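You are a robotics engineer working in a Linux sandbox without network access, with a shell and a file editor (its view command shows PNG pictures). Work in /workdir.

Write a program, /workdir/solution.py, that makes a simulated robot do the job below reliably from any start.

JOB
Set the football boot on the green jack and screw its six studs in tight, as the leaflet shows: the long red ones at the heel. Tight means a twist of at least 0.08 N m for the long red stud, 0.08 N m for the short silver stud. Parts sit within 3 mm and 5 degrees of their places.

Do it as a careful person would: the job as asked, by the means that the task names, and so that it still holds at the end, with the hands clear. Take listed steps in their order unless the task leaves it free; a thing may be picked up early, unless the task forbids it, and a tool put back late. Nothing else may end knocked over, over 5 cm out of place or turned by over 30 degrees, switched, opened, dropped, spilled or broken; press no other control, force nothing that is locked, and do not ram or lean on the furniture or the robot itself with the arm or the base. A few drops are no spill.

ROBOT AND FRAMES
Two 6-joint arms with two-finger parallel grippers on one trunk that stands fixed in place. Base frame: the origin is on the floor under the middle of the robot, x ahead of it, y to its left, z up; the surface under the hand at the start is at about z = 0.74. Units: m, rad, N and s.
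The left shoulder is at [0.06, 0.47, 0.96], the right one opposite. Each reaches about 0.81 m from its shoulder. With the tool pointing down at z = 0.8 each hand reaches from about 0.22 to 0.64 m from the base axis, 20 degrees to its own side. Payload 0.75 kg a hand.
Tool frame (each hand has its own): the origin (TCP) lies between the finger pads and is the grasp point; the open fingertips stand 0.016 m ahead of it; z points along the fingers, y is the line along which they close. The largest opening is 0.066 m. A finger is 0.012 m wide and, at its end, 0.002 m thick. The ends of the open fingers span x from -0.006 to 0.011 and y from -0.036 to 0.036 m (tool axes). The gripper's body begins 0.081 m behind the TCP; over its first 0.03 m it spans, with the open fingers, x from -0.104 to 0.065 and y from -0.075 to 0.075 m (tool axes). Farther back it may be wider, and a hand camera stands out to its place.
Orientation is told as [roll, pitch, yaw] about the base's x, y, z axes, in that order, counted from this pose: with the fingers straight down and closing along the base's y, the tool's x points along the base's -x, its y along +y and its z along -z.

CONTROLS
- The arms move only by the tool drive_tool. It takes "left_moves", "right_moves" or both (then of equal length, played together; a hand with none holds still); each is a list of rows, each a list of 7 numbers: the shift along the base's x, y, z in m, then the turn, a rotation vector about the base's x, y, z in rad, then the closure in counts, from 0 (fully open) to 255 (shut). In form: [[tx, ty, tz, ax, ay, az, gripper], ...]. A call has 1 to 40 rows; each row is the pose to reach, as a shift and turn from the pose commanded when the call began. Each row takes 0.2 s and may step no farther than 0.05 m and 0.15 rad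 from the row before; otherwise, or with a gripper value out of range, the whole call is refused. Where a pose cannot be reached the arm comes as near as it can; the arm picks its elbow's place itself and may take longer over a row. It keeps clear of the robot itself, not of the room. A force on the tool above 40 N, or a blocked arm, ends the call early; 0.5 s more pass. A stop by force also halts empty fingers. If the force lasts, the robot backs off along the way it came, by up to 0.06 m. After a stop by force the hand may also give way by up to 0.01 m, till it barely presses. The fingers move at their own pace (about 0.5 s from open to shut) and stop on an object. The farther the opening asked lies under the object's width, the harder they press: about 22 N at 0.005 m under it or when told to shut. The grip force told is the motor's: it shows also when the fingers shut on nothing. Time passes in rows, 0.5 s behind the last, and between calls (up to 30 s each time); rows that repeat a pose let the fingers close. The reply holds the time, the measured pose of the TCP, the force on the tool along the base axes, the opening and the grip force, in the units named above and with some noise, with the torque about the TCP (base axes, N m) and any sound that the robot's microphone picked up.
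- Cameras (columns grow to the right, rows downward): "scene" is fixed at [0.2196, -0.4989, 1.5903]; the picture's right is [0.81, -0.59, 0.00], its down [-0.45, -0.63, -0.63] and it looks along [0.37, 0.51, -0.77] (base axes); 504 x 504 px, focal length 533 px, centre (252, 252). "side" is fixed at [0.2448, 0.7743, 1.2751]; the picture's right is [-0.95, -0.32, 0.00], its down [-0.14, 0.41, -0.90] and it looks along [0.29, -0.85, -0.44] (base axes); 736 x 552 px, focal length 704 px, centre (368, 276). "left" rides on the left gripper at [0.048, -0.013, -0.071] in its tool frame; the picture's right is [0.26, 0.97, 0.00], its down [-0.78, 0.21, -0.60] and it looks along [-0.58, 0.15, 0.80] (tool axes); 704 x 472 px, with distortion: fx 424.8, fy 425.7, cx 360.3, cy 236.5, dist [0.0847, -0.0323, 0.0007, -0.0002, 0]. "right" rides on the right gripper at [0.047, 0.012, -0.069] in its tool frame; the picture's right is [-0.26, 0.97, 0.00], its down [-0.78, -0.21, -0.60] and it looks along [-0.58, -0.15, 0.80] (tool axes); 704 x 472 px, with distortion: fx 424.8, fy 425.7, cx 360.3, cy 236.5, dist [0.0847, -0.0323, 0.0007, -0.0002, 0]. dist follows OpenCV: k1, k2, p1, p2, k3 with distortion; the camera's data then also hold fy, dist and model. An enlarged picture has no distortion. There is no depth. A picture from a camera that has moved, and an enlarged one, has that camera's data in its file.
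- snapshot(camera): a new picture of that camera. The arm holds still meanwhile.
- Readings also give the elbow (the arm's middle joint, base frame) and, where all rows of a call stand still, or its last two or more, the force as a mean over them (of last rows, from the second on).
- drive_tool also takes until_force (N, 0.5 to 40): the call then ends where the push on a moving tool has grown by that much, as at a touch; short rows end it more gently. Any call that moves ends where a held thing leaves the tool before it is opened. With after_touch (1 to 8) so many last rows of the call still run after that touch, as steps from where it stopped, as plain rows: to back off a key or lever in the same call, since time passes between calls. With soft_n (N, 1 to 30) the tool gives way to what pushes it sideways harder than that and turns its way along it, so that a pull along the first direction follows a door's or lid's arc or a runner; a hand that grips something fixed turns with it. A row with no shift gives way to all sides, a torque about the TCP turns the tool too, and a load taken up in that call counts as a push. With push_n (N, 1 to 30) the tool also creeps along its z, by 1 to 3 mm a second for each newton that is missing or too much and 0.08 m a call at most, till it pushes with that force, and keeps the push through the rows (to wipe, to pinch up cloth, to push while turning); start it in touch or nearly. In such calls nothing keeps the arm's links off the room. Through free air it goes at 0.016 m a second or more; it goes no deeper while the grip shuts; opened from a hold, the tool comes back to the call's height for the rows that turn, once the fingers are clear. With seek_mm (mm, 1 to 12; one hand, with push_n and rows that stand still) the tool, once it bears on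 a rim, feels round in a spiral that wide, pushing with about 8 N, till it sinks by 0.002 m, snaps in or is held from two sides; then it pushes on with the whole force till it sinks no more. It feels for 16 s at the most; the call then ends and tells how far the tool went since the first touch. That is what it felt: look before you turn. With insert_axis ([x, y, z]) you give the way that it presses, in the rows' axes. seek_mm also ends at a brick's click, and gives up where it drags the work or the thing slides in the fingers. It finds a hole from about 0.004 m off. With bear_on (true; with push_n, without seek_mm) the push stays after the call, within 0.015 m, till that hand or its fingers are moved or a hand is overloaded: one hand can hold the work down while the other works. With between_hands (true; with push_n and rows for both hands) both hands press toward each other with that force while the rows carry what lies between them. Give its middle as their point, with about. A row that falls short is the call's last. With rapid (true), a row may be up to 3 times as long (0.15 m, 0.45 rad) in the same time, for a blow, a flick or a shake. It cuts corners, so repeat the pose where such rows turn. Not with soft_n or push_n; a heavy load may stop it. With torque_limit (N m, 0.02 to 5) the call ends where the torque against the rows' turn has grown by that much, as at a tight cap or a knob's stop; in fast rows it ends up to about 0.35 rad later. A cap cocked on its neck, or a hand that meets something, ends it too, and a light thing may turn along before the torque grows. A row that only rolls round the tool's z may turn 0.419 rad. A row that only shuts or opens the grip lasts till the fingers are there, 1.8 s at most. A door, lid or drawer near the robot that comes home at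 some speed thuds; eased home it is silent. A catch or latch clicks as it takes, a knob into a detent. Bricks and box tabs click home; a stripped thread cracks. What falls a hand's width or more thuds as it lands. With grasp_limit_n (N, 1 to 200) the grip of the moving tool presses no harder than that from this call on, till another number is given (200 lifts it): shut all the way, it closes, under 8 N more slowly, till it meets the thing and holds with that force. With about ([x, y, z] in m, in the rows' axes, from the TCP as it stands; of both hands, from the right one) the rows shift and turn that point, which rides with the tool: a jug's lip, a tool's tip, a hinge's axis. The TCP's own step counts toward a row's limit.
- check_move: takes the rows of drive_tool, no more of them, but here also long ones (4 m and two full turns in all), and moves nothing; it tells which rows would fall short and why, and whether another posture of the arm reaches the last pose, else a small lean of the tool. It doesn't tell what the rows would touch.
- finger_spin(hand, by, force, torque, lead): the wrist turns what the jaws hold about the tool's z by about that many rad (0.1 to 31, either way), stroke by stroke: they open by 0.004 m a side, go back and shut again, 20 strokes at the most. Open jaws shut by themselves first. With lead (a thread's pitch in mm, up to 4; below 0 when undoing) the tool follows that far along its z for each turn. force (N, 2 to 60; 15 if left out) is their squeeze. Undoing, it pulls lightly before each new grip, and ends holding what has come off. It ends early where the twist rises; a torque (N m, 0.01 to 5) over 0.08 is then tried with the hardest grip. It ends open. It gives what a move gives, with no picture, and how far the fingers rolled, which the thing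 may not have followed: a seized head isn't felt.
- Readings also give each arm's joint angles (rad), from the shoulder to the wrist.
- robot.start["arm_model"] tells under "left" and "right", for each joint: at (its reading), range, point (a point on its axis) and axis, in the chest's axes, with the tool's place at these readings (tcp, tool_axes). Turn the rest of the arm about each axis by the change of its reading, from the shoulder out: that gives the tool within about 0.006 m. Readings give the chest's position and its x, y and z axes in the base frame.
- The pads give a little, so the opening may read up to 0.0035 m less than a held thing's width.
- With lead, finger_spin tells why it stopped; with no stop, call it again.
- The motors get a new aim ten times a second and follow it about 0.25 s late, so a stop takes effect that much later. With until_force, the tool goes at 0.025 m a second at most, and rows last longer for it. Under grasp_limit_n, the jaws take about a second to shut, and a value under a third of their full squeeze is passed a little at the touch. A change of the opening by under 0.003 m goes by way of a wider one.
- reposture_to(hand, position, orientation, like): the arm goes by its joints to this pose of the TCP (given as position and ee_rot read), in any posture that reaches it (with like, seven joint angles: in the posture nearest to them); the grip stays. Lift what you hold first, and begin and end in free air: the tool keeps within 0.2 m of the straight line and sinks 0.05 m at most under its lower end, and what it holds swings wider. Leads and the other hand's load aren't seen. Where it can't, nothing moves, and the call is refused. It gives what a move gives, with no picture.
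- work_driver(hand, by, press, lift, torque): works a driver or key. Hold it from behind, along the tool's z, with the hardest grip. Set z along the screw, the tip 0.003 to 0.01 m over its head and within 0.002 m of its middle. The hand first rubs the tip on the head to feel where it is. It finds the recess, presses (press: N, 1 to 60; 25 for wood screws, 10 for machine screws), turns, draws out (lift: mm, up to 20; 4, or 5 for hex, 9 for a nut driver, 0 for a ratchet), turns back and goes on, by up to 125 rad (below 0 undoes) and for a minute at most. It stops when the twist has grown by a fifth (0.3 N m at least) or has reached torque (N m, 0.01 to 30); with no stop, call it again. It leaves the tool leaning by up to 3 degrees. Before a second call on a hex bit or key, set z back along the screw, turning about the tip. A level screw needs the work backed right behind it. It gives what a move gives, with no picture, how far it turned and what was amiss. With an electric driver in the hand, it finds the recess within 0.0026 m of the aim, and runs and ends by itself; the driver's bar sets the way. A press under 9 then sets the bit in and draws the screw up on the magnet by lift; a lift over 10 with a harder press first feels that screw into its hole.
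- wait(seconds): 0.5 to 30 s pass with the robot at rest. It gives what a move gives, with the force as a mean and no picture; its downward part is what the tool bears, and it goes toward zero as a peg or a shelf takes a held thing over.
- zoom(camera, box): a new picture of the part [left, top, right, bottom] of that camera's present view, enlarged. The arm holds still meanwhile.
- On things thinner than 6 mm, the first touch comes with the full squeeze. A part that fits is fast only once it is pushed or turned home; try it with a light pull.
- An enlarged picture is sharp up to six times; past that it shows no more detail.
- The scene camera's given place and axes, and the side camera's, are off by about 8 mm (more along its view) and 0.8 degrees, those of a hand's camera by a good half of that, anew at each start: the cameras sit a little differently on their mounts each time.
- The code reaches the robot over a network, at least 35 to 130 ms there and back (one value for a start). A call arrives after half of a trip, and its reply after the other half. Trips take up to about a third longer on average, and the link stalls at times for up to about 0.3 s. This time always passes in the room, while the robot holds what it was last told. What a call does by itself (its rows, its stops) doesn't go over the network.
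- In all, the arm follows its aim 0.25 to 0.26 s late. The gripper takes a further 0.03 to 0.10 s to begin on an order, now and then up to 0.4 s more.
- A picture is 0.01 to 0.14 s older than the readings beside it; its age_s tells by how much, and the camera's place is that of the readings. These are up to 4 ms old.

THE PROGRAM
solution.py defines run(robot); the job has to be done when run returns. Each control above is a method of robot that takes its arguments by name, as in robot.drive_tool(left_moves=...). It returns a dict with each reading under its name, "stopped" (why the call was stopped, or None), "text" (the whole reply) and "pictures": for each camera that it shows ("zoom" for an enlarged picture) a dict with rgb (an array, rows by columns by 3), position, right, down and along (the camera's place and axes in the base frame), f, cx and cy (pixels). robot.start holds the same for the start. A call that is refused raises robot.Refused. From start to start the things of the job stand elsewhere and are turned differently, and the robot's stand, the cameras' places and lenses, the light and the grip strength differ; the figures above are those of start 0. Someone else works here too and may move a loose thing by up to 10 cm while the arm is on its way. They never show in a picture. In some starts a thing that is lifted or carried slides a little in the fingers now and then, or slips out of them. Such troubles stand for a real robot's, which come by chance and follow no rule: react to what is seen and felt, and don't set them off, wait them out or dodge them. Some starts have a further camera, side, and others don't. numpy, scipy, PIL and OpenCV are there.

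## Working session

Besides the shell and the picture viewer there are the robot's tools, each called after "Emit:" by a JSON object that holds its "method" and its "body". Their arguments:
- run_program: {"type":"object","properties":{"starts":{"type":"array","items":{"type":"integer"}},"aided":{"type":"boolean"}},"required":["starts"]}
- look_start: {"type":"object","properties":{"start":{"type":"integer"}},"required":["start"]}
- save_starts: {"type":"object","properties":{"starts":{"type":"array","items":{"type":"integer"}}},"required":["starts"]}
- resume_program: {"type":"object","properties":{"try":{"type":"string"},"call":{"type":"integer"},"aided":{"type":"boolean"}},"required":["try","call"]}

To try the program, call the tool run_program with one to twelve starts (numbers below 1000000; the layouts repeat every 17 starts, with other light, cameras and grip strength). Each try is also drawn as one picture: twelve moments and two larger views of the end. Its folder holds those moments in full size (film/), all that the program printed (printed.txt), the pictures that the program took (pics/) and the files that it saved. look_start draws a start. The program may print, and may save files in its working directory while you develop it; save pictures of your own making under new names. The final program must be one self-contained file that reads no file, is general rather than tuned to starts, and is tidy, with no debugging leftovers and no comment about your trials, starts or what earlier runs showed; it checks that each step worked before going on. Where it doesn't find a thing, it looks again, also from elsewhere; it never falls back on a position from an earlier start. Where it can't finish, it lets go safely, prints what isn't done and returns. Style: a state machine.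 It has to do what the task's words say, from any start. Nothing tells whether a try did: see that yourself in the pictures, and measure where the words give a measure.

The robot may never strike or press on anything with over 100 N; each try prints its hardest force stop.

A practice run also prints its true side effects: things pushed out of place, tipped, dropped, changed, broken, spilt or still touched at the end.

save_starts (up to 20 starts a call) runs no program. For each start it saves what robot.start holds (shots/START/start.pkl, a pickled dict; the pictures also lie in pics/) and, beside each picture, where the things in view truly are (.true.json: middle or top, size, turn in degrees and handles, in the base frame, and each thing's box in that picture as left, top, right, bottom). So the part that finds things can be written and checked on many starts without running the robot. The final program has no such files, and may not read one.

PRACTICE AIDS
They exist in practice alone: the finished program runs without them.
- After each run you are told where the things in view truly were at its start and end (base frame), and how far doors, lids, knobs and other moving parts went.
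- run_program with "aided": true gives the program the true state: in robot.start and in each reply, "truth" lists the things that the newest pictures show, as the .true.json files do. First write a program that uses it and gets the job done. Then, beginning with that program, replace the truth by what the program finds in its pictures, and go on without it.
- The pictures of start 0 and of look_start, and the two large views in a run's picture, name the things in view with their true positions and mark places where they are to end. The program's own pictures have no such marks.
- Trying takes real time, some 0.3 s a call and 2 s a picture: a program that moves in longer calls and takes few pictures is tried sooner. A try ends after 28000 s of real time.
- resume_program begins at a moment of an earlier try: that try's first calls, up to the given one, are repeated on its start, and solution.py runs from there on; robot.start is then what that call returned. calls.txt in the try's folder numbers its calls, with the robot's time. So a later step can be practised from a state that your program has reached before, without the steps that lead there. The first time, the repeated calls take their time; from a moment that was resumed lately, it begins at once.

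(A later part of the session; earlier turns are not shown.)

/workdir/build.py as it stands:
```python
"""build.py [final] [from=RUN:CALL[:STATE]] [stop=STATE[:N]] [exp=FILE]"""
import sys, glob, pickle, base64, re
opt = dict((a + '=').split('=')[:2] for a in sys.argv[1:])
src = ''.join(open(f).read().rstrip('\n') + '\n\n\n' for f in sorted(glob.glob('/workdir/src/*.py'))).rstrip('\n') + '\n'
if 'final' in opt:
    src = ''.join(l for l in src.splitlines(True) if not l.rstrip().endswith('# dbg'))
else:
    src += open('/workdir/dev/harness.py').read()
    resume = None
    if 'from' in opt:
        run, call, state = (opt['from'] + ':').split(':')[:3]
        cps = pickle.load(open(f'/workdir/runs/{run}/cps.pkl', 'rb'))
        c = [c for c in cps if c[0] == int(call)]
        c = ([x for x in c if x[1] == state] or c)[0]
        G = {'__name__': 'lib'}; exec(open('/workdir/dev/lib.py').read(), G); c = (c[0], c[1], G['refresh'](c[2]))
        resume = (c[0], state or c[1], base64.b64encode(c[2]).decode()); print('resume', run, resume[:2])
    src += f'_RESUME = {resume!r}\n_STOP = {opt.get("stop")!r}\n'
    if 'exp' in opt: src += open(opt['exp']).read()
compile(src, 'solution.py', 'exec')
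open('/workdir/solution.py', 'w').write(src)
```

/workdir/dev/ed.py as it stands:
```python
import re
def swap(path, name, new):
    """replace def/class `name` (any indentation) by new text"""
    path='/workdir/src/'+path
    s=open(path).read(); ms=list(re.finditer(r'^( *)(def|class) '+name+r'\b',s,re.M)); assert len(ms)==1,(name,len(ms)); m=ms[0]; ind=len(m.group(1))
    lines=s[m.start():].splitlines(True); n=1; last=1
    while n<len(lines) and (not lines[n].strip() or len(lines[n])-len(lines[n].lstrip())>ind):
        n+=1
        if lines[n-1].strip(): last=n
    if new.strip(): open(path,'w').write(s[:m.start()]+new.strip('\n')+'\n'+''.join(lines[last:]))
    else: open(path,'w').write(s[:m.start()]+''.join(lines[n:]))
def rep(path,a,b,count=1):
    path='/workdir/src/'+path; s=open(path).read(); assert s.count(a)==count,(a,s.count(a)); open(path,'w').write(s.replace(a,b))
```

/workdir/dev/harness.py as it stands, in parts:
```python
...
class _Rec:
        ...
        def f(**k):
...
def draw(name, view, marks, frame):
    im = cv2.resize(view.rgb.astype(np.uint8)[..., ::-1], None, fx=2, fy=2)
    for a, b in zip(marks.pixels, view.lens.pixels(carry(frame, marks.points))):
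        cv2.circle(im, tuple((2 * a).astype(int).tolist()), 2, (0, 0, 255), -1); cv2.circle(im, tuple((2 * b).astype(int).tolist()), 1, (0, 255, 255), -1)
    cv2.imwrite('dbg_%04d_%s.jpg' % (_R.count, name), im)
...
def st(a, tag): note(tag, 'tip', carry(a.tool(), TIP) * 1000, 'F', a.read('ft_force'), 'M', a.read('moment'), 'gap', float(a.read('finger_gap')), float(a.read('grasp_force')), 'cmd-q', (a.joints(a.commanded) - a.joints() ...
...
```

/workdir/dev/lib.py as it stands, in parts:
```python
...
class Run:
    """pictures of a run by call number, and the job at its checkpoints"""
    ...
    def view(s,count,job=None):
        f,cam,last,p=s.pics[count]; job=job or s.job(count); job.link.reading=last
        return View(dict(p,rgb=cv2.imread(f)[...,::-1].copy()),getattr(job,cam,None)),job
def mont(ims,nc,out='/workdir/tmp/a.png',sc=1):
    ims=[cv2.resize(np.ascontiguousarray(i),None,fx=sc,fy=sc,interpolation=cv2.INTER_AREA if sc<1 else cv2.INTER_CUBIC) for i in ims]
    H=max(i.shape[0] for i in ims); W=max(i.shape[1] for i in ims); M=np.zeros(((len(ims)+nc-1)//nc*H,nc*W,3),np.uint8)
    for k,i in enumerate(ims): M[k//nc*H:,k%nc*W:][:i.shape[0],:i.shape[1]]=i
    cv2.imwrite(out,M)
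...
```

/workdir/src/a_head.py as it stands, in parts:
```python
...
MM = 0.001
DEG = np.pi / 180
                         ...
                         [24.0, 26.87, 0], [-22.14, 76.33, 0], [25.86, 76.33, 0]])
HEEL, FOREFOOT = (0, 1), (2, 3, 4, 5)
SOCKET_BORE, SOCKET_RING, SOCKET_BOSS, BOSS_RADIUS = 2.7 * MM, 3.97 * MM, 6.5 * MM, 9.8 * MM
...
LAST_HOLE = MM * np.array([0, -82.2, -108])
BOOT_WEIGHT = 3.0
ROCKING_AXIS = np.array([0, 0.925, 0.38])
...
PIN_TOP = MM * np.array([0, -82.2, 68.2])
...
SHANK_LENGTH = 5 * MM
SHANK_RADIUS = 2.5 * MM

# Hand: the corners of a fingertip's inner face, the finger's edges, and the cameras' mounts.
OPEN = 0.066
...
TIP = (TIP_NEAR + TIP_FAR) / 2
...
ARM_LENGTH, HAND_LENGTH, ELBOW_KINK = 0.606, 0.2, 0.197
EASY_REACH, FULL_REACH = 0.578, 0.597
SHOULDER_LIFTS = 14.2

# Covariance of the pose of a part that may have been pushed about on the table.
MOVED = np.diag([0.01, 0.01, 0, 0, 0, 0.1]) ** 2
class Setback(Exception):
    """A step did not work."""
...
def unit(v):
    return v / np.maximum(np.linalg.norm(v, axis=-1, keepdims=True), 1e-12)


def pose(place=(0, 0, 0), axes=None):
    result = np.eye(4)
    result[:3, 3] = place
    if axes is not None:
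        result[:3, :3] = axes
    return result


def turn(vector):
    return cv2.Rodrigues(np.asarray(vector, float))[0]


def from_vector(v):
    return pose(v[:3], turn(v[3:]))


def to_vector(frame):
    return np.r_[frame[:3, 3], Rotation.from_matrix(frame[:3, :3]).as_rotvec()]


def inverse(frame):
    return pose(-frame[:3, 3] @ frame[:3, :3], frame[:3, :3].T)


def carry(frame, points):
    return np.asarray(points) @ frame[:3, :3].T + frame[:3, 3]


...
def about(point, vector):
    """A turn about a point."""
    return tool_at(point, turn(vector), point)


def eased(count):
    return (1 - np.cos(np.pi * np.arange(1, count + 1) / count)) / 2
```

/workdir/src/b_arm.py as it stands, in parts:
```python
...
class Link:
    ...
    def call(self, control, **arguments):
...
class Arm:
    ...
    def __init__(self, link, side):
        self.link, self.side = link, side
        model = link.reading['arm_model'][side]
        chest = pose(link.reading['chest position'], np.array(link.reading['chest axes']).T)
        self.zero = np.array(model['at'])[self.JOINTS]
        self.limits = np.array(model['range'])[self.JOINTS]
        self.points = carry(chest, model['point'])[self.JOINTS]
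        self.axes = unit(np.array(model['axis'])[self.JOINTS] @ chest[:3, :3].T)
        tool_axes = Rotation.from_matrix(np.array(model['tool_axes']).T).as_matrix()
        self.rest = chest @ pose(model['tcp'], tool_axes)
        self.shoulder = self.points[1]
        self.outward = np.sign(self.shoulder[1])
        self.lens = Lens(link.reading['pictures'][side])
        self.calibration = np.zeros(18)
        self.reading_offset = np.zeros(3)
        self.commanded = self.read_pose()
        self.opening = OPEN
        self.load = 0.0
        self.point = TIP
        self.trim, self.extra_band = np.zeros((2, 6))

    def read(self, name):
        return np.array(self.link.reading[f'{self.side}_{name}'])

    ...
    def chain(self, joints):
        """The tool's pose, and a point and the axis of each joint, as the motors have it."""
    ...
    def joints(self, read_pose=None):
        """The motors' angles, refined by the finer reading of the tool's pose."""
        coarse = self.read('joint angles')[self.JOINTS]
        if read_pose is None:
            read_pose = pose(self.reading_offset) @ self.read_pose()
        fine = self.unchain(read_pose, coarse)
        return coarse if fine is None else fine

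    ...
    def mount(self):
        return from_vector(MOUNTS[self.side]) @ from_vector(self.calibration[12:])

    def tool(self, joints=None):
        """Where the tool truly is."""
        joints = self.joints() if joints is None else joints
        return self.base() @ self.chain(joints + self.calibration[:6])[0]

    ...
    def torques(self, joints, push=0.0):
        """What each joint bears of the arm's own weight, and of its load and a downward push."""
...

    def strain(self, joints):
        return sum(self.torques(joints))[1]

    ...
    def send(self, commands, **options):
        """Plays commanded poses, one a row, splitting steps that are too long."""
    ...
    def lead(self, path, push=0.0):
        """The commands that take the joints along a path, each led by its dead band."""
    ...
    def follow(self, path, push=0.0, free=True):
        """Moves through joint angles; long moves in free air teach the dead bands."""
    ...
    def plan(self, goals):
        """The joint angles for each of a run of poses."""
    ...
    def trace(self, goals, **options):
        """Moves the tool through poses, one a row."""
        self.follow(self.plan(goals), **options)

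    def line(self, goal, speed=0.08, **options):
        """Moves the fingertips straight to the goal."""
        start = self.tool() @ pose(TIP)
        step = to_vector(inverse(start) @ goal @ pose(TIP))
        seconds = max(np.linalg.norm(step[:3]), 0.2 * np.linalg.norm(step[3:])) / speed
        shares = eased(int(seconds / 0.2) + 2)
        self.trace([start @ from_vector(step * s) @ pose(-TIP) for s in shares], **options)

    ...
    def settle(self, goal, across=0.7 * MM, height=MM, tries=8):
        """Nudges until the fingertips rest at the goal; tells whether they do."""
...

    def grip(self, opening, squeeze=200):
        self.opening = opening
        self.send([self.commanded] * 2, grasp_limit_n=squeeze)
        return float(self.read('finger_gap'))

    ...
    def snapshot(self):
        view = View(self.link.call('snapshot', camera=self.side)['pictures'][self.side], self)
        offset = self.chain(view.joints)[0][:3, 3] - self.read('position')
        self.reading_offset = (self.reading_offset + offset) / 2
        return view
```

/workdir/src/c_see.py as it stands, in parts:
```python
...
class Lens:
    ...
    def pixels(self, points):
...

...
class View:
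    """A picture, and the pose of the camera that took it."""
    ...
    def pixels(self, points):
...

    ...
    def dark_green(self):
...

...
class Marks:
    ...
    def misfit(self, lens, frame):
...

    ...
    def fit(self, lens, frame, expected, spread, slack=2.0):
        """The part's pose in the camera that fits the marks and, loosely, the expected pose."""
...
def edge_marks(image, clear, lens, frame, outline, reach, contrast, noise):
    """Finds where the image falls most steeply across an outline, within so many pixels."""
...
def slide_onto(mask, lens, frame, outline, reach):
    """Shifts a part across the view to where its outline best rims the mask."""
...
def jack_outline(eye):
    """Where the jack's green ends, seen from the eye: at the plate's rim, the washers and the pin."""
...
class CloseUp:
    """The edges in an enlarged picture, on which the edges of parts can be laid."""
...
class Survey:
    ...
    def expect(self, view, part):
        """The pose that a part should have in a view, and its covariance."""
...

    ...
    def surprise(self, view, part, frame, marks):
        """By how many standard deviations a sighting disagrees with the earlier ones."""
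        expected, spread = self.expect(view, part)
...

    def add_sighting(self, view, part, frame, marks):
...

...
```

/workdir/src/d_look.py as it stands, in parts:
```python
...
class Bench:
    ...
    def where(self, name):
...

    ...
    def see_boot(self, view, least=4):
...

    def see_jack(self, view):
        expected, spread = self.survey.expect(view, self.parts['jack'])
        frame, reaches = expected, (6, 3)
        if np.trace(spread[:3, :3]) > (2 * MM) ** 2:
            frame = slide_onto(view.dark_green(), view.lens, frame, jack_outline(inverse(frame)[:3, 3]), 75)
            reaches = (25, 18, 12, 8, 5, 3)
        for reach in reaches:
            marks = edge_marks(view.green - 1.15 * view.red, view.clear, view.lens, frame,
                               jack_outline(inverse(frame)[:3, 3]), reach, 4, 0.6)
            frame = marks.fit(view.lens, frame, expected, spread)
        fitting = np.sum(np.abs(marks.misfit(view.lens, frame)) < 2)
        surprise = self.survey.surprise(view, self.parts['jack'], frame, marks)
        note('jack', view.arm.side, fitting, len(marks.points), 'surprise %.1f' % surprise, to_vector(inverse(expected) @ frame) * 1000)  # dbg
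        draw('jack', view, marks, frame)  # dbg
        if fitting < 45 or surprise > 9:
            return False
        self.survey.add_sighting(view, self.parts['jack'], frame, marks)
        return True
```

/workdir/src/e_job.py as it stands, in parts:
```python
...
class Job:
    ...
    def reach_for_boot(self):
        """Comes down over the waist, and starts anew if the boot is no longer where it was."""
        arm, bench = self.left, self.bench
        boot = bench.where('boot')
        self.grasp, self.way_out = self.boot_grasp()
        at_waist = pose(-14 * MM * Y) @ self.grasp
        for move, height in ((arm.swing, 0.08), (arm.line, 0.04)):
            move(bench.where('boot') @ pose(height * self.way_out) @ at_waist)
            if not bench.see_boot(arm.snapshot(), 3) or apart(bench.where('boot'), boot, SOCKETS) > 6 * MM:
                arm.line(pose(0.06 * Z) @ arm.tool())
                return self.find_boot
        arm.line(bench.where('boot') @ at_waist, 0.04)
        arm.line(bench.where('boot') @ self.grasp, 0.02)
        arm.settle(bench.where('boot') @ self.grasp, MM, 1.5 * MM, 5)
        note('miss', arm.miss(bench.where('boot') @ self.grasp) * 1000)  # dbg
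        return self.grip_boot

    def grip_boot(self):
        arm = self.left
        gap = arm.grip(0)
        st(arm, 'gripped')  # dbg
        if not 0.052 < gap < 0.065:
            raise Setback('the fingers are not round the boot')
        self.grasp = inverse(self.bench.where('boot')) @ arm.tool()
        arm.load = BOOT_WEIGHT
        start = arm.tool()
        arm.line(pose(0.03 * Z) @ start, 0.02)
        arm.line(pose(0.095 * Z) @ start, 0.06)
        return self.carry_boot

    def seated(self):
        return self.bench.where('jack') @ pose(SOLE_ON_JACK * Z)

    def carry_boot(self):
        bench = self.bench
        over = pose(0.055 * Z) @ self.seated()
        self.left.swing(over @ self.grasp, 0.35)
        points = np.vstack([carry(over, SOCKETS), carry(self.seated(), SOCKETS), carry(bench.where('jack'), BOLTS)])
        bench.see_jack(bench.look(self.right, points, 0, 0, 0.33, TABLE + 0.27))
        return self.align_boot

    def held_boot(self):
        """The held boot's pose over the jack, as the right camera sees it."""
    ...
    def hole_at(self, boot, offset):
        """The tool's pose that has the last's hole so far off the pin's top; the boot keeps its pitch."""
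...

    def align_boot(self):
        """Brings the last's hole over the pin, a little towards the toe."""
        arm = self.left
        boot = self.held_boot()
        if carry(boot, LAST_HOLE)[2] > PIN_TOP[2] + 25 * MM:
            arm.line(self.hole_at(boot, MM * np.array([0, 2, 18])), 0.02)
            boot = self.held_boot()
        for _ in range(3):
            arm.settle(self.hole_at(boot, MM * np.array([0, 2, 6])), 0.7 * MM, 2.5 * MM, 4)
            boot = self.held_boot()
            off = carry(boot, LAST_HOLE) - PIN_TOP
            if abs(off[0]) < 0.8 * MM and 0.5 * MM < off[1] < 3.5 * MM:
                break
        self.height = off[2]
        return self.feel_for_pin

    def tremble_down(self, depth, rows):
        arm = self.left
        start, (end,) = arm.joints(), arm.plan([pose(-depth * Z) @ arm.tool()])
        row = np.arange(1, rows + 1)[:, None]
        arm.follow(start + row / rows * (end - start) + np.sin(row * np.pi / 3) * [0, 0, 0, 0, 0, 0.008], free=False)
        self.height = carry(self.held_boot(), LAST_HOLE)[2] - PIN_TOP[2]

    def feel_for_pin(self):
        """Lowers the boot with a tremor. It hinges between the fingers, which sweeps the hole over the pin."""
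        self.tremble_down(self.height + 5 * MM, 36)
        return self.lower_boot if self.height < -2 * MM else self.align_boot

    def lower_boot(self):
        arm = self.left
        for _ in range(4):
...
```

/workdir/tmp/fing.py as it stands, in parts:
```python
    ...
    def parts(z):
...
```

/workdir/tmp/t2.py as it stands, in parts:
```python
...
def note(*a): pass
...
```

```bash
cd /workdir && cat > tmp/e.py <<'E'
exec(open('/workdir/dev/ed.py').read())
rep('a_head.py',"SHANK_RADIUS = 2.5 * MM","SHANK_RADIUS = 2.5 * MM\nSTUD_TIP = -SHANK_LENGTH * Z\nPITCH = 0.8 * MM")
rep('a_head.py',"HEEL, FOREFOOT = (0, 1), (2, 3, 4, 5)","FAR_HEEL, NEAR_HEEL, FOREFOOT = 0, 1, (2, 3, 4, 5)")
rep('a_head.py',"SHOULDER_LIFTS = 14.2","SHOULDER_LIFTS = 14.2\nLEAN, FAR_LEAN, STROKE = 42 * DEG, 50 * DEG, 60 * DEG\nROUND_STUD = 26 * MM")
rep('b_arm.py',"        self.point = TIP\n","        self.point = TIP\n        self.usable = np.ones(6)\n        self.allowance = np.zeros(3)\n")
swap('b_arm.py','nudge','''
    def steps(self, goal):
        """For each choice of joints, their change towards a near goal and the squared miss that it leaves."""
        frame, points, axes = self.chain(self.joints() + self.calibration[:6])
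        slope = np.vstack([np.cross(axes, carry(frame, self.point) - points).T, 0.04 * axes.T])
        miss = np.r_[self.miss(goal), 0.04 * to_vector(goal @ inverse(self.tool()))[3:]]
        for used in np.array(list(product((1, 0), repeat=6))) * self.usable:
            if used.any():
                step = np.linalg.lstsq(slope * used, miss, rcond=1e-6)[0] * used
                yield step, np.sum((slope @ step - miss) ** 2)

    def nudge(self, goal):
        """Moves towards a near goal by the fewest joints that will do."""
        start = self.joints()
        step, _ = min(self.steps(goal), key=lambda each: each[1] + np.sum(self.UNSTEADINESS[each[0] != 0] ** 2))
        miss = self.miss(goal)  # dbg
        self.follow([start + share * step for share in eased(int(np.abs(step).max() / 0.01) + 2)])
        note('nudge', miss * 1000, 'step', step * 1000, 'short', (start + step - self.joints()) * 1000)  # dbg
''')
rep('b_arm.py',"    def grip(self,",'''    def glide(self, goals):
        """Moves through poses, allowing for what the arm has lately fallen short."""
        self.send(self.lead(self.plan([pose(self.allowance) @ goal for goal in goals]))[0])

    def arrive(self, goal, rise=6 * MM):
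        """Comes down to a near goal with a run-up that stretches the arm, so that no big joint sticks."""
        place, wrist = carry(goal, [self.point, -HAND_LENGTH * Z])
        lever = np.cross(wrist - place, unit(self.shoulder - wrist))
        bend = 5 * MM * lever / (lever @ lever)
        way_in = [pose(share * rise * Z) @ about(place, share * bend) @ goal for share in (1, *(1 - eased(8)))]
        self.glide(between(pose(-self.allowance) @ self.tool(), way_in[0], 0.03, self.point) + way_in[1:])

    def home_in(self, goal, across, height, tries=6):
        """Arrives again and again, learning the allowance, until the tool rests at the goal."""
        for attempt in range(tries):
            self.arrive(goal)
            miss = self.miss(goal)
            self.allowance = self.allowance + miss * (0.5 if attempt else 0.8)
            note('arrived', miss * 1000, 'allowance', self.allowance * 1000)  # dbg
            if np.linalg.norm(miss[:2]) < across and abs(miss[2]) < height:
                return True
        return False

    def grip(self,''')
swap('b_arm.py','line','''
    def line(self, goal, speed=0.08, **options):
        """Moves the fingertips straight to the goal."""
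        self.trace(between(self.tool(), goal, speed, TIP)[1:], **options)
''')
rep('a_head.py','''    return (1 - np.cos(np.pi * np.arange(1, count + 1) / count)) / 2
''','''    return (1 - np.cos(np.pi * np.arange(1, count + 1) / count)) / 2


def between(start, goal, speed, point):
    """Poses, a row apart, that take a point of the tool straight from the start to the goal."""
    start = start @ pose(point)
    step = to_vector(inverse(start) @ goal @ pose(point))
    seconds = max(np.linalg.norm(step[:3]), 0.2 * np.linalg.norm(step[3:])) / speed
    return [start @ from_vector(step * share) @ pose(-point) for share in (0, *eased(int(seconds / 0.2) + 2))]
''')
rep('b_arm.py','''        return view
''','''        return view

    def close_up(self, place, half_height=19 * MM):
        seen = carry(inverse(self.tool() @ self.mount()), place)
        half = np.minimum(half_height * self.lens.focal[1] / seen[2] / self.lens.size[1], 0.5) * self.lens.size
        middle = np.clip(self.lens.pixels(seen), half, self.lens.size - half)
        box = [int(edge) for edge in (*(middle - half), *(middle + half))]
        return CloseUp(View(self.link.call('zoom', camera=self.side, box=box)['pictures']['zoom'], self))
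''')
# ---- looking
swap('d_look.py','see_jack','''
    def see_jack(self, view):
        expected, spread = self.survey.expect(view, self.parts['jack'])
        starts, reaches, fits = [expected], (6, 3), []
        if np.trace(spread[:3, :3]) > (2 * MM) ** 2:
            outline, reaches = jack_outline(inverse(expected)[:3, 3]), (25, 18, 12, 8, 5, 3)
            starts = [slide_onto(view.dark_green(), view.lens, expected @ pose(axes=turn(swivel * Z)), outline, 75)
                      for swivel in (0, -0.15, 0.15, -0.3, 0.3) if swivel ** 2 < 4 * spread[5, 5]]
        for frame in starts:
            for reach in reaches:
                marks = edge_marks(view.green - 1.15 * view.red, view.clear, view.lens, frame,
                                   jack_outline(inverse(frame)[:3, 3]), reach, 4, 0.6)
                frame = marks.fit(view.lens, frame, expected, spread)
            fits.append((np.sum(np.abs(marks.misfit(view.lens, frame)) < 2), frame, marks))
        fitting, frame, marks = max(fits, key=lambda fit: fit[0])
        note('jack', view.arm.side, [int(f[0]) for f in fits], len(marks.points), to_vector(inverse(expected) @ frame) * 1000)  # dbg
        if fitting < 45 or self.survey.surprise(view, self.parts['jack'], frame, marks) > 9:
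            draw('jack', view, marks, frame); note('jack not seen')  # dbg
            return False
        self.survey.add_sighting(view, self.parts['jack'], frame, marks)
        return True
''')
# ---- boot
rep('e_job.py',"for move, height in ((arm.swing, 0.08), (arm.line, 0.04)):","for move, height, sockets in ((arm.swing, 0.08, 3), (arm.line, 0.04, 2)):")
rep('e_job.py',"bench.see_boot(arm.snapshot(), 3)","bench.see_boot(arm.snapshot(), sockets)")
swap('e_job.py','grip_boot','''
    def grip_boot(self):
        """Lifts the boot; one too far out for the shoulder's strength is first rocked towards it."""
        arm, boot = self.left, self.bench.where('boot')
        if not 0.052 < arm.grip(0) < 0.065:
            raise Setback('the fingers are not round the boot')
        st(arm, 'gripped')  # dbg
        self.grasp = inverse(boot) @ arm.tool()
        for angle in np.arange(0, 15, 2) * DEG:
            start = boot @ about(LAST_HOLE, angle * ROCKING_AXIS) @ self.grasp
            if arm.strain(arm.plan([start])[0], BOOT_WEIGHT) < SHOULDER_LIFTS:
                break
        if angle:
            arm.line(start, 0.03, free=False)
            st(arm, 'rocked %.0f' % (angle / DEG))  # dbg
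        arm.load = BOOT_WEIGHT
        arm.line(pose(0.03 * Z) @ start, 0.02)
        arm.line(pose(0.095 * Z) @ start, 0.06)
        st(arm, 'lifted')  # dbg
        return self.carry_boot
''')
rep('b_arm.py','''    def strain(self, joints):
        return sum(self.torques(joints))[1]''','''    def strain(self, joints, weight):
        """What the shoulder bears with a further weight in the hand."""
        return sum(self.torques(joints, -weight))[1]''')
swap('e_job.py','align_boot','''
    def align_boot(self):
        """Brings the last's hole over the pin, a little towards the toe."""
        arm = self.left
        boot = self.held_boot()
        if arm.usable.all():
            arm.line(self.hole_at(boot, MM * np.array([0, 2, 15])), 0.02)
            # Out here the shoulder could not lift the boot again, so it keeps still.
            arm.usable[1] = 0
            boot = self.held_boot()
        for _ in range(3):
            arm.settle(self.hole_at(boot, MM * np.array([0, 2, 6])), 0.7 * MM, 2.5 * MM, 4)
            boot = self.held_boot()
            self.hole = carry(boot, LAST_HOLE) - PIN_TOP
            if abs(self.hole[0]) < 0.8 * MM and 0.5 * MM < self.hole[1] < 3.5 * MM:
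                break
        return self.feel_for_pin
''')
swap('e_job.py','tremble_down','''
    def tremble_down(self, depth, rows):
        arm = self.left
        step, _ = next(arm.steps(pose(-depth * Z) @ arm.tool()))
        row = np.arange(1, rows + 1)[:, None]
        arm.follow(arm.joints() + row / rows * step + np.sin(row * np.pi / 3) * [0, 0, 0, 0, 0, 0.008], free=False)
        self.hole = carry(self.held_boot(), LAST_HOLE) - PIN_TOP
''')
swap('e_job.py','feel_for_pin','''
    def feel_for_pin(self):
        """Lowers the boot with a tremor. It hinges between the fingers, which sweeps the hole over the pin."""
        self.tremble_down(self.hole[2] + 5 * MM, 36)
        entered = self.hole[2] < -MM and np.linalg.norm(self.hole[:2]) < 1.8 * MM
        return self.lower_boot if entered else self.align_boot
''')
rep('e_job.py','''        arm = self.left
        for _ in range(4):
            left_to_go''','''        arm = self.left
        arm.usable[1] = 1
        for _ in range(4):
            left_to_go''')
rep('e_job.py',"""        over = pose(0.055 * Z) @ self.seated()
""","""        over = pose(0.055 * Z + 0.015 * unit(self.left.shoulder - self.seated()[:3, 3])) @ self.seated()
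""")
E
python tmp/e.py; python build.py
```

```text
(no output)
```

Emit:
{"method": "run_program", "body": {"starts": [18,32,21,23,14,16,12,13]}}

```text
start 18: the program ran to its end; ended at 73 s after 42 calls; force stops 1, the hardest at 40 N; side effects: boot is still touched; picture: runs/037_start18/film.png
truly, at the start (base frame, m): football boot middle [0.615, 0.272, 0.816], turned 162.0 degrees; long red stud middle [0.462, -0.308, 0.767], turned -79.0 degrees; long red stud middle [0.491, -0.2, 0.767], turned -79.0 degrees; short silver stud middle [0.442, -0.21, 0.764], turned -79.0 degrees; short silver stud middle [0.452, -0.259, 0.764], turned -79.0 degrees; short silver stud middle [0.501, -0.249, 0.764], turned -79.0 degrees; short silver stud middle [0.511, -0.298, 0.764], turned -79.0 degrees; stud block middle [0.477, -0.254, 0.75], turned -79.0 degrees; carrying board middle [0.615, 0.271, 0.787], turned 162.0 degrees
truly, at the end (base frame, m): football boot middle [0.603, 0.272, 0.831], turned 166.0 degrees; long red stud middle [0.462, -0.308, 0.767], turned -79.0 degrees; long red stud middle [0.491, -0.2, 0.767], turned -79.0 degrees; short silver stud middle [0.442, -0.21, 0.764], turned -79.0 degrees; short silver stud middle [0.452, -0.259, 0.764], turned -79.0 degrees; short silver stud middle [0.501, -0.249, 0.764], turned -79.0 degrees; short silver stud middle [0.511, -0.298, 0.764], turned -79.0 degrees; carrying board middle [0.607, 0.267, 0.791], turned 166.0 degrees; eyelet carton middle [0.92, 0.38, 0.762], turned -89.0 degrees; stud block middle [0.477, -0.254, 0.75], turned -79.0 degrees; eyelet carton middle [0.925, 0.465, 0.762], turned -92.0 degrees; eyelet carton middle [0.92, 0.55, 0.762], turned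 -87.0 degrees
 row 8 (left hand): the force on the tool passed its limit at 40 N (the readings are from after the stop); the commanded pose is now the measured one

start 32: the program ran to its end; ended at 150 s after 83 calls; force stops 0; side effects: none; picture: runs/037_start32/film.png
truly, at the start (base frame, m): football boot middle [0.615, 0.268, 0.816], turned 175.0 degrees; long red stud middle [0.5, -0.368, 0.767], turned -118.0 degrees; long red stud middle [0.591, -0.302, 0.767], turned -118.0 degrees; short silver stud middle [0.547, -0.279, 0.764], turned -118.0 degrees; short silver stud middle [0.524, -0.323, 0.764], turned -118.0 degrees; short silver stud middle [0.568, -0.347, 0.764], turned -118.0 degrees; short silver stud middle [0.545, -0.391, 0.764], turned -118.0 degrees; stud block middle [0.546, -0.335, 0.75], turned -118.0 degrees
truly, at the end (base frame, m): football boot middle [0.56, -0.02, 0.844], turned -180.0 degrees; long red stud middle [0.5, -0.368, 0.767], turned -118.0 degrees; long red stud middle [0.591, -0.302, 0.767], turned -118.0 degrees; short silver stud middle [0.547, -0.279, 0.764], turned -118.0 degrees; short silver stud middle [0.524, -0.323, 0.764], turned -118.0 degrees; short silver stud middle [0.568, -0.347, 0.764], turned -118.0 degrees; short silver stud middle [0.545, -0.391, 0.764], turned -118.0 degrees; stud block middle [0.546, -0.335, 0.75], turned -118.0 degrees; leaflet middle [0.838, -0.003, 0.873], turned -82.0 degrees; carrying board middle [0.615, 0.268, 0.787], turned 175.0 degrees

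start 21: the program ran to its end; ended at 304 s after 150 calls; force stops 0; side effects: boot is still touched; picture: runs/037_start21/film.png
truly, at the start (base frame, m): football boot middle [0.538, 0.283, 0.816], turned -146.0 degrees; long red stud middle [0.427, -0.353, 0.767], turned -116.0 degrees; long red stud middle [0.516, -0.285, 0.767], turned -116.0 degrees; short silver stud middle [0.471, -0.263, 0.764], turned -116.0 degrees; short silver stud middle [0.449, -0.308, 0.764], turned -116.0 degrees; short silver stud middle [0.494, -0.33, 0.764], turned -116.0 degrees; short silver stud middle [0.472, -0.375, 0.764], turned -116.0 degrees; stud block middle [0.472, -0.319, 0.75], turned -116.0 degrees
truly, at the end (base frame, m): football boot middle [0.579, -0.002, 0.871], turned -173.0 degrees; long red stud middle [0.427, -0.353, 0.767], turned -116.0 degrees; long red stud middle [0.516, -0.285, 0.767], turned -116.0 degrees; short silver stud middle [0.471, -0.263, 0.764], turned -116.0 degrees; short silver stud middle [0.449, -0.308, 0.764], turned -116.0 degrees; short silver stud middle [0.494, -0.33, 0.764], turned -116.0 degrees; short silver stud middle [0.472, -0.375, 0.764], turned -116.0 degrees; leaflet middle [0.807, 0.092, 0.873], turned -77.0 degrees; carrying board middle [0.538, 0.283, 0.787], turned -146.0 degrees; stud block middle [0.472, -0.319, 0.75], turned -116.0 degrees
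ile "solution.py", line 1261, in held_boot
    raise Setback('the boot is not seen in the hand')
<run_path>.Setback: the boot is not seen in the hand

start 23: the program ran to its end; ended at 155 s after 85 calls; force stops 0; side effects: none; picture: runs/037_start23/film.png
truly, at the start (base frame, m): football boot middle [0.453, 0.211, 0.816], turned 150.0 degrees; long red stud middle [0.406, -0.302, 0.767], turned -83.0 degrees; long red stud middle [0.444, -0.197, 0.767], turned -83.0 degrees; short silver stud middle [0.395, -0.203, 0.764], turned -83.0 degrees; short silver stud middle [0.4, -0.252, 0.764], turned -83.0 degrees; short silver stud middle [0.45, -0.247, 0.764], turned -83.0 degrees; short silver stud middle [0.456, -0.296, 0.764], turned -83.0 degrees; stud block middle [0.425, -0.25, 0.75], turned -83.0 degrees; carrying board middle [0.453, 0.211, 0.787], turned 150.0 degrees
truly, at the end (base frame, m): football boot middle [0.56, -0.02, 0.844], turned -178.0 degrees; long red stud middle [0.406, -0.302, 0.767], turned -83.0 degrees; long red stud middle [0.444, -0.197, 0.767], turned -83.0 degrees; short silver stud middle [0.395, -0.203, 0.764], turned -83.0 degrees; short silver stud middle [0.4, -0.252, 0.764], turned -83.0 degrees; short silver stud middle [0.45, -0.247, 0.764], turned -83.0 degrees; short silver stud middle [0.456, -0.296, 0.764], turned -83.0 degrees; stud block middle [0.425, -0.25, 0.75], turned -83.0 degrees; carrying board middle [0.453, 0.211, 0.787], turned 150.0 degrees; leaflet middle [0.762, -0.066, 0.873], turned -96.0 degrees

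start 14: the program ran to its end; ended at 64 s after 40 calls; force stops 0; side effects: none; picture: runs/037_start14/film.png
truly, at the start (base frame, m): football boot middle [0.464, 0.262, 0.816], turned 172.0 degrees; long red stud middle [0.44, -0.232, 0.767], turned -62.0 degrees; long red stud middle [0.439, -0.12, 0.767], turned -62.0 degrees; short silver stud middle [0.394, -0.143, 0.764], turned -62.0 degrees; short silver stud middle [0.417, -0.187, 0.764], turned -62.0 degrees; short silver stud middle [0.462, -0.164, 0.764], turned -62.0 degrees; short silver stud middle [0.485, -0.209, 0.764], turned -62.0 degrees; stud block middle [0.44, -0.176, 0.75], turned -62.0 degrees; carrying board middle [0.464, 0.262, 0.787], turned 172.0 degrees
truly, at the end (base frame, m): football boot middle [0.496, 0.253, 0.816], turned 169.0 degrees; long red stud middle [0.44, -0.232, 0.767], turned -62.0 degrees; long red stud middle [0.439, -0.12, 0.767], turned -62.0 degrees; short silver stud middle [0.394, -0.143, 0.764], turned -62.0 degrees; short silver stud middle [0.417, -0.187, 0.764], turned -62.0 degrees; short silver stud middle [0.462, -0.164, 0.764], turned -62.0 degrees; short silver stud middle [0.485, -0.209, 0.764], turned -62.0 degrees; carrying board middle [0.496, 0.253, 0.787], turned 172.0 degrees; stud block middle [0.44, -0.176, 0.75], turned -62.0 degrees
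 Setback(reply['stopped'])
<run_path>.Setback: stopped in row 9 (left hand): the held thing left the tool; the commanded pose is now the measured one

start 16: the program ran to its end; ended at 126 s after 67 calls; force stops 0; side effects: none; picture: runs/037_start16/film.png
truly, at the start (base frame, m): football boot middle [0.499, 0.256, 0.816], turned 146.0 degrees; long red stud middle [0.576, -0.362, 0.767], turned -64.0 degrees; long red stud middle [0.577, -0.251, 0.767], turned -64.0 degrees; short silver stud middle [0.532, -0.272, 0.764], turned -64.0 degrees; short silver stud middle [0.554, -0.317, 0.764], turned -64.0 degrees; short silver stud middle [0.599, -0.296, 0.764], turned -64.0 degrees; short silver stud middle [0.621, -0.341, 0.764], turned -64.0 degrees; stud block middle [0.577, -0.306, 0.75], turned -64.0 degrees; carrying board middle [0.499, 0.256, 0.787], turned 146.0 degrees
truly, at the end (base frame, m): football boot middle [0.561, -0.02, 0.844], turned -180.0 degrees; long red stud middle [0.576, -0.362, 0.767], turned -64.0 degrees; long red stud middle [0.577, -0.251, 0.767], turned -64.0 degrees; short silver stud middle [0.532, -0.272, 0.764], turned -64.0 degrees; short silver stud middle [0.554, -0.317, 0.764], turned -64.0 degrees; short silver stud middle [0.599, -0.296, 0.764], turned -64.0 degrees; short silver stud middle [0.621, -0.341, 0.764], turned -64.0 degrees; carrying board middle [0.499, 0.256, 0.787], turned 146.0 degrees; stud block middle [0.577, -0.306, 0.75], turned -64.0 degrees; leaflet middle [0.81, 0.028, 0.873], turned -78.0 degrees

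start 12: the program ran to its end; ended at 179 s after 98 calls; force stops 0; side effects: none; picture: runs/037_start12/film.png
truly, at the start (base frame, m): football boot middle [0.428, 0.145, 0.816], turned 176.0 degrees; long red stud middle [0.539, -0.395, 0.767], turned -61.0 degrees; long red stud middle [0.535, -0.283, 0.767], turned -61.0 degrees; short silver stud middle [0.491, -0.307, 0.764], turned -61.0 degrees; short silver stud middle [0.515, -0.351, 0.764], turned -61.0 degrees; short silver stud middle [0.559, -0.327, 0.764], turned -61.0 degrees; short silver stud middle [0.583, -0.371, 0.764], turned -61.0 degrees; carrying board middle [0.429, 0.145, 0.787], turned 176.0 degrees; stud block middle [0.537, -0.339, 0.75], turned -61.0 degrees
truly, at the end (base frame, m): football boot middle [0.56, -0.019, 0.844], turned -180.0 degrees; long red stud middle [0.539, -0.395, 0.767], turned -61.0 degrees; long red stud middle [0.535, -0.283, 0.767], turned -61.0 degrees; short silver stud middle [0.491, -0.307, 0.764], turned -61.0 degrees; short silver stud middle [0.515, -0.351, 0.764], turned -61.0 degrees; short silver stud middle [0.559, -0.327, 0.764], turned -61.0 degrees; short silver stud middle [0.583, -0.371, 0.764], turned -61.0 degrees; carrying board middle [0.429, 0.145, 0.787], turned 176.0 degrees; stud block middle [0.537, -0.339, 0.75], turned -61.0 degrees; leaflet middle [0.761, 0.081, 0.873], turned -97.0 degrees

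start 13: the program ran to its end; ended at 145 s after 80 calls; force stops 0; side effects: none; picture: runs/037_start13/film.png
truly, at the start (base frame, m): football boot middle [0.604, 0.317, 0.816], turned -170.0 degrees; long red stud middle [0.543, -0.358, 0.767], turned -109.0 degrees; long red stud middle [0.623, -0.28, 0.767], turned -109.0 degrees; short silver stud middle [0.576, -0.264, 0.764], turned -109.0 degrees; short silver stud middle [0.56, -0.311, 0.764], turned -109.0 degrees; short silver stud middle [0.607, -0.327, 0.764], turned -109.0 degrees; short silver stud middle [0.591, -0.374, 0.764], turned -109.0 degrees; stud block middle [0.583, -0.319, 0.75], turned -109.0 degrees
truly, at the end (base frame, m): football boot middle [0.561, -0.02, 0.844], turned -180.0 degrees; long red stud middle [0.543, -0.358, 0.767], turned -109.0 degrees; long red stud middle [0.623, -0.28, 0.767], turned -109.0 degrees; short silver stud middle [0.576, -0.264, 0.764], turned -109.0 degrees; short silver stud middle [0.56, -0.311, 0.764], turned -109.0 degrees; short silver stud middle [0.607, -0.327, 0.764], turned -109.0 degrees; short silver stud middle [0.591, -0.374, 0.764], turned -109.0 degrees; leaflet middle [0.796, -0.117, 0.873], turned -86.0 degrees; stud block middle [0.583, -0.319, 0.75], turned -109.0 degrees; carrying board middle [0.605, 0.317, 0.787], turned -170.0 degrees
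```

```bash
cd /workdir; for s in 18 14; do echo "## $s"; sed -n '/reach_for_boot/,$p' runs/037_start$s/notes.txt | sed -E 's/ +/ /g' | grep -v '^ ' | cut -c1-220; done; echo; sed -n '/grip_boot/,$p' runs/037_start21/notes.txt | sed -E 's/ +/ /g' | grep -v '^ \|held boot\|nudge' | cut -c1-200 | head -50
```

```text
## 18
32 54s ===== reach_for_boot
32 54s sideways 20
34 58s sight boot left 8 surprise 2.1 misfit 0.34 [ 0.32 0.48 -0.5 0.53 -0.83 -0.43]
36 60s sight boot left 8 surprise 2.4 misfit 0.60 [-0.07 0.16 0.11 1.66 0.17 2.14]
38 64s miss [ 0.04 -0.98 0.31]
38 64s ===== grip_boot
39 66s gripped tip [619.5 287.66 846.19] F [15.1 -0.9 0.4] M [ 0. 0.1 -0.22] gap 0.0615 33.1 cmd-q [ 4.47 -37.82 -3.62 7.35 -3.19 9.15]
40 69s rocked 10 tip [611.27 289.8 849.49] F [12.4 -0.8 -1. ] M [ 0.24 0.5 -0.43] gap 0.0614 32.2 cmd-q [ -1.62 -30.21 -1.25 9.85 -4.15 -11.92]
42 73s STOPPED stopped in row 8 (left hand): the force on the tool passed its limit at 40 N (the readings are from after the stop); the commanded pose is now the measured one
42 73s Traceback (most recent call last):
<run_path>.Setback: stopped in row 8 (left hand): the force on the tool passed its limit at 40 N (the readings are from after the stop); the commanded pose is now the measured one

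## 14
32 51s ===== reach_for_boot
32 51s sideways 20
34 54s sight boot left 8 surprise 1.1 misfit 0.28 [ 0.19 0.28 -0.14 0.3 -0.32 -0.06]
36 56s sight boot left 8 surprise 2.7 misfit 0.54 [ 0.25 -0.12 -0.07 1.36 0.63 3.27]
38 61s miss [ 0.01 -0.29 0.07]
38 61s ===== grip_boot
39 62s gripped tip [470.36 274.29 846.33] F [-4.4 0.2 0.7] M [-0.02 0.03 0.1 ] gap 0.062 28.8 cmd-q [ 4.16 -15.69 -16.29 -4.91 -0.26 13.9 ]
40 64s STOPPED stopped in row 9 (left hand): the held thing left the tool; the commanded pose is now the measured one
40 64s Traceback (most recent call last):
<run_path>.Setback: stopped in row 9 (left hand): the held thing left the tool; the commanded pose is now the measured one


39 64s ===== grip_boot
40 66s gripped tip [540.81 294.9 846.36] F [ 6. -2. -0.2] M [ 0.18 -0.04 0.08] gap 0.0624 23.2 cmd-q [ 3.49 -32.69 5.33 11.95 -1.17 -3.06]
42 71s lifted tip [540.24 295.14 941.41] F [ 2.3 -0.4 -11.6] M [ 0.02 -0.08 0.14] gap 0.0624 23.1 cmd-q [ 1.09 -44.45 -22.75 -5.71 -5.59 18.04]
42 71s ===== carry_boot
45 79s jack right [74] 78 [ 0.5 0.13 -0.57 0.47 -1.08 -2.06]
45 79s ===== align_boot
46 79s boot in jack [ 10.47 -9.51 214.57 23.57 2.13 -14.38] hole-pin [ 9.07 -6.93 36.46] tip in boot [ -6.62 -11.3 -23.84]
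46 79s roll 1 stretch 0.5701
48 82s boot in jack [ 0.96 -0.44 196.36 30.64 21.89 2.33] hole-pin [-1.25 2.91 17.71] tip in boot [ -6.59 -11.55 -23.94]
48 82s roll 0 stretch 0.5712
51 86s boot in jack [ 1.79 -3.2 184.26 43.64 17.82 -0.46] hole-pin [-0.2 1.59 4.59] tip in boot [ -6.28 -11.28 -23.66]
51 86s ===== feel_for_pin
53 95s boot in jack [ 2.08 -3.03 177.26 45.12 28.26 8.87] hole-pin [-0.32 1.92 -2.51] tip in boot [ -6.44 -11.23 -23.66]
53 95s ===== align_boot
54 95s boot in jack [ 2.08 -3.07 177.09 44.38 27.48 9.67] hole-pin [-0.16 1.79 -2.62] tip in boot [ -6.48 -11.16 -23.5 ]
54 95s roll 0 stretch 0.5687
58 101s boot in jack [ 1.52 -2.75 187.7 51.28 15.12 4.7 ] hole-pin [0.23 2.89 7.44] tip in boot [ -6.8 -11.4 -23.83]
58 101s ===== feel_for_pin
60 110s boot in jack [ 2.19 -2.45 178.51 47.15 26.39 13.29] hole-pin [ 0.35 2.72 -1.42] tip in boot [ -6.4 -11.01 -23.75]
60 110s ===== align_boot
61 110s boot in jack [ 2.19 -2.51 178.44 46.8 26.06 13.87] hole-pin [ 0.43 2.62 -1.46] tip in boot [ -6.41 -10.94 -23.69]
61 110s roll 0 stretch 0.5681
63 113s boot in jack [ 2.19 -2.87 188.59 51.18 15.15 0.09] hole-pin [0.53 2.77 8.34] tip in boot [ -6.77 -11.33 -23.99]
63 113s ===== feel_for_pin
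65 122s boot in jack [ 2.21 -2.28 180.6 57.95 29.6 6. ] hole-pin [-0.58 4.11 -0.14] tip in boot [ -6.19 -11.18 -23.52]
65 122s ===== align_boot
66 122s boot in jack [ 2.25 -2.35 180.41 56.18 29.55 5.74] hole-pin [-0.56 3.84 -0.19] tip in boot [ -6.23 -11.06 -23.36]
66 122s roll 0 stretch 0.5659
71 129s boot in jack [ 0.88 -4.54 188.92 64.64 10.08 4.97] hole-pin [0.16 2.6 7.64] tip in boot [ -6.67 -11.31 -23.93]
71 129s ===== feel_for_pin
73 138s boot in jack [ 1.14 -4.14 179.33 59.28 27.77 15.34] hole-pin [-0.72 2.39 -1.53] tip in boot [ -6.54 -11.16 -23.54]
73 138s ===== align_boot
74 138s boot in jack [ 1.19 -4.11 179.22 59.54 27.19 15.56] hole-pin [-0.58 2.44 -1.66] tip in boot [ -6.62 -11.18 -23.43]
74 138s roll 0 stretch 0.565
78 144s boot in jack [ 1.19 -4.92 188.55 65.14 12.73 4.91] hole-pin [0.16 2.28 7.23] tip in boot [ -6.87 -11.47 -23.79]
78 144s ===== feel_for_pin
80 152s boot in jack [ 1.67 -4.87 179.63 64.03 30.38 10.24] hole-pin [-0.89 2.19 -1.57] tip in boot [ -6.26 -11.19 -23.64]
80 152s ===== align_boot
81 152s boot in jack [ 1.73 -4.84 179.69 64.17 30.18 10.29] hole-pin [-0.8 2.25 -1.52] tip in boot [ -6.32 -11.24 -23.7 ]
81 152s roll 0 stretch 0.5638
84 157s boot in jack [ 2.2 -5.34 188.5 72.48 13.29 -2.78] hole-pin [0.51 2.7 6.65] tip in boot [ -6.84 -11.36 -23.91]
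84 157s ===== feel_for_pin
86 166s boot in jack [ 2.14 -5.37 181.13 74.8 29.29 8.18] hole-pin [-0.47 2.92 -0.87] tip in boot [ -6.73 -11.34 -23.84]
86 166s ===== align_boot
87 166s boot in jack [ 2.24 -5.34 181.04 74.87 28.89 8. ] hole-pin [-0.34 2.96 -0.97] tip in boot [ -6.84 -11.37 -23.74]
87 166s roll 0 stretch 0.5623
91 172s boot in jack [ 1.24 -6.61 188.92 84.4 11.3 3.19] hole-pin [0.23 2.78 6.18] tip in boot [ -6.9 -11.35 -23.95]
91 172s ===== feel_for_pin
93 180s boot in jack [ 2.42 -5.45 181.35 77.11 34.06 16.16] hole-pin [-0.1 3.09 -0.82] tip in boot [ -6.95 -11.44 -24.02]
93 180s ===== align_boot
```

View /workdir/runs/037_start18/film.png

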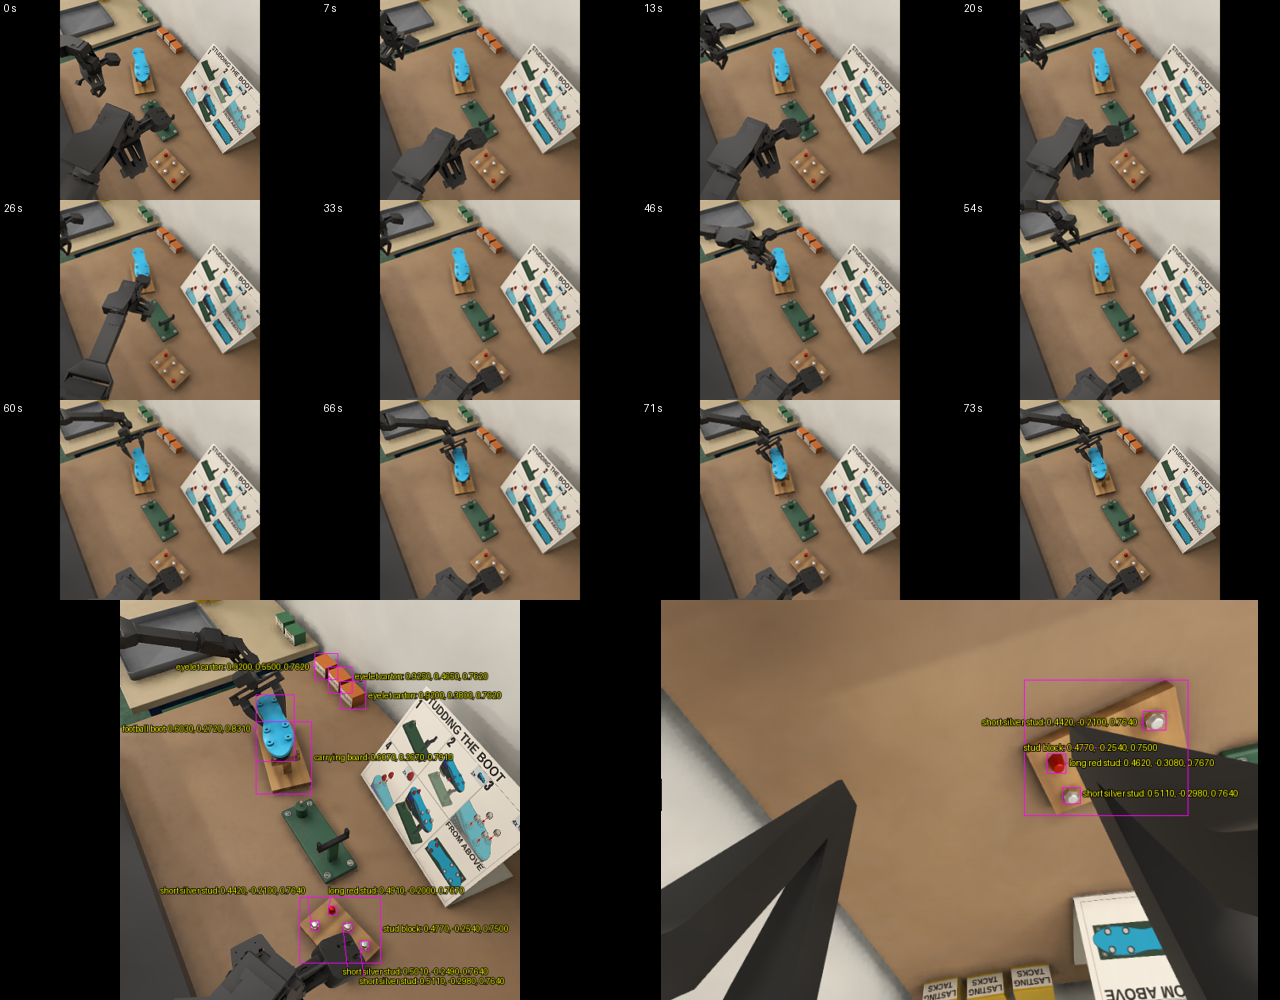

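```bash
cd /workdir && ls runs/037_start14/film runs/037_start14; tail -4 runs/037_start14/calls.txt | cut -c1-200; python - <<'E'
exec(open('/workdir/dev/lib.py').read())
R=Run('037_start14')
for n,k,r in R.log[-3:]: print(r['text'][:700]); print()
fs=sorted(glob.glob('runs/037_start14/film/*'))
print(fs)
ims=[cv2.imread(f) for f in fs[-6:]]
mont(ims,3,sc=0.9)
E
```

```text
runs/037_start14:
calls.txt
cps.pkl
film
film.png
log.pkl
notes.txt
pics
printed.txt
solution.py

runs/037_start14/film:
00_0s.png
01_7s.png
02_12s.png
03_19s.png
04_26s.png
05_33s.png
06_39s.png
07_45s.png
08_51s.png
09_56s.png
10_62s.png
11_64s.png
37 58.9 s drive_tool
38 60.9 s drive_tool
39 62.0 s drive_tool
40 64.3 s drive_tool
time: 60.9
left_position: [0.466, 0.2804, 0.8574]
left_ee_rot: [0.48, -0.66, -2.052]
left_ft_force: [-1.1, 0.8, -0.8]
left_mean force: [-1.12, 0.91, -0.88]
left_moment: [-0.07, 0.09, -0.22]
left_finger_gap: 0.066
left_grasp_force: 0.1
left_joint angles: [0.134, 0.394, 0.0, 1.983, 1.141, 0.824, -2.597]
left_elbow: [0.2289, 0.447, 1.214]
right_position: [0.2995, -0.3672, 1.029]
right_ee_rot: [-0.045, -0.005, -0.058]
right_ft_force: [1.8, 0.5, 0.2]
right_mean force: [1.67, 1.0, -0.3]
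right_moment: [0.0, -0.05, -0.01]
right_finger_gap: 0.066
right_grasp_force: 0.2
right_joint angles: [0.438, -0.307, 0.0, 1.997, -0.042, 1.47, 0.501]
right_elbow: [0.0289, -0.485, 1.2639]
left joints allow a turn a

time: 62.0
left_position: [0.4663, 0.2804, 0.8575]
left_ee_rot: [0.48, -0.66, -2.049]
left_ft_force: [-4.4, 0.2, 0.7]
left_mean force: [-1.85, 0.95, -0.23]
left_moment: [-0.02, 0.03, 0.1]
left_finger_gap: 0.062
left_grasp_force: 28.8
left_joint angles: [0.134, 0.394, 0.0, 1.983, 1.143, 0.822, -2.595]
left_elbow: [0.2289, 0.447, 1.214]
right_position: [0.2994, -0.3672, 1.0291]
right_ee_rot: [-0.045, -0.005, -0.058]
right_ft_force: [1.9, 0.7, -0.8]
right_mean force: [1.58, 0.96, 0.17]
right_moment: [0.01, -0.07, 0.02]
right_finger_gap: 0.066
right_grasp_force: 0.1
right_joint angles: [0.438, -0.307, 0.0, 1.997, -0.042, 1.47, 0.501]
right_elbow: [0.0289, -0.485, 1.2639]
left joints allow a turn

time: 64.3
left_position: [0.4692, 0.2782, 0.8932]
left_ee_rot: [0.508, -0.657, -2.07]
left_ft_force: [-0.9, 1.0, 2.6]
left_moment: [-0.03, 0.07, -0.13]
left_finger_gap: 0.0
left_grasp_force: 22.5
left_joint angles: [0.136, 0.318, 0.0, 1.96, 1.086, 0.86, -2.506]
left_elbow: [0.2091, 0.4491, 1.2259]
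right_position: [0.2994, -0.3673, 1.0291]
right_ee_rot: [-0.045, -0.005, -0.058]
right_ft_force: [0.1, -0.1, -0.6]
right_moment: [0.05, -0.11, 0.0]
right_finger_gap: 0.066
right_grasp_force: 0.0
right_joint angles: [0.438, -0.309, 0.0, 1.998, -0.042, 1.47, 0.501]
right_elbow: [0.0289, -0.485, 1.2639]
left joints allow a turn about the tool's z of: [0.524, -5.585]
chest position: [-0.0001, -0.0001,

['runs/037_start14/film/00_0s.png', 'runs/037_start14/film/01_7s.png', 'runs/037_start14/film/02_12s.png', 'runs/037_start14/film/03_19s.png', 'runs/037_start14/film/04_26s.png', 'runs/037_start14/film/05_33s.png', 'runs/037_start14/film/06_39s.png', 'runs/037_start14/film/07_45s.png', 'runs/037_start14/film/08_51s.png', 'runs/037_start14/film/09_56s.png', 'runs/037_start14/film/10_62s.png', 'runs/037_start14/film/11_64s.png']
```

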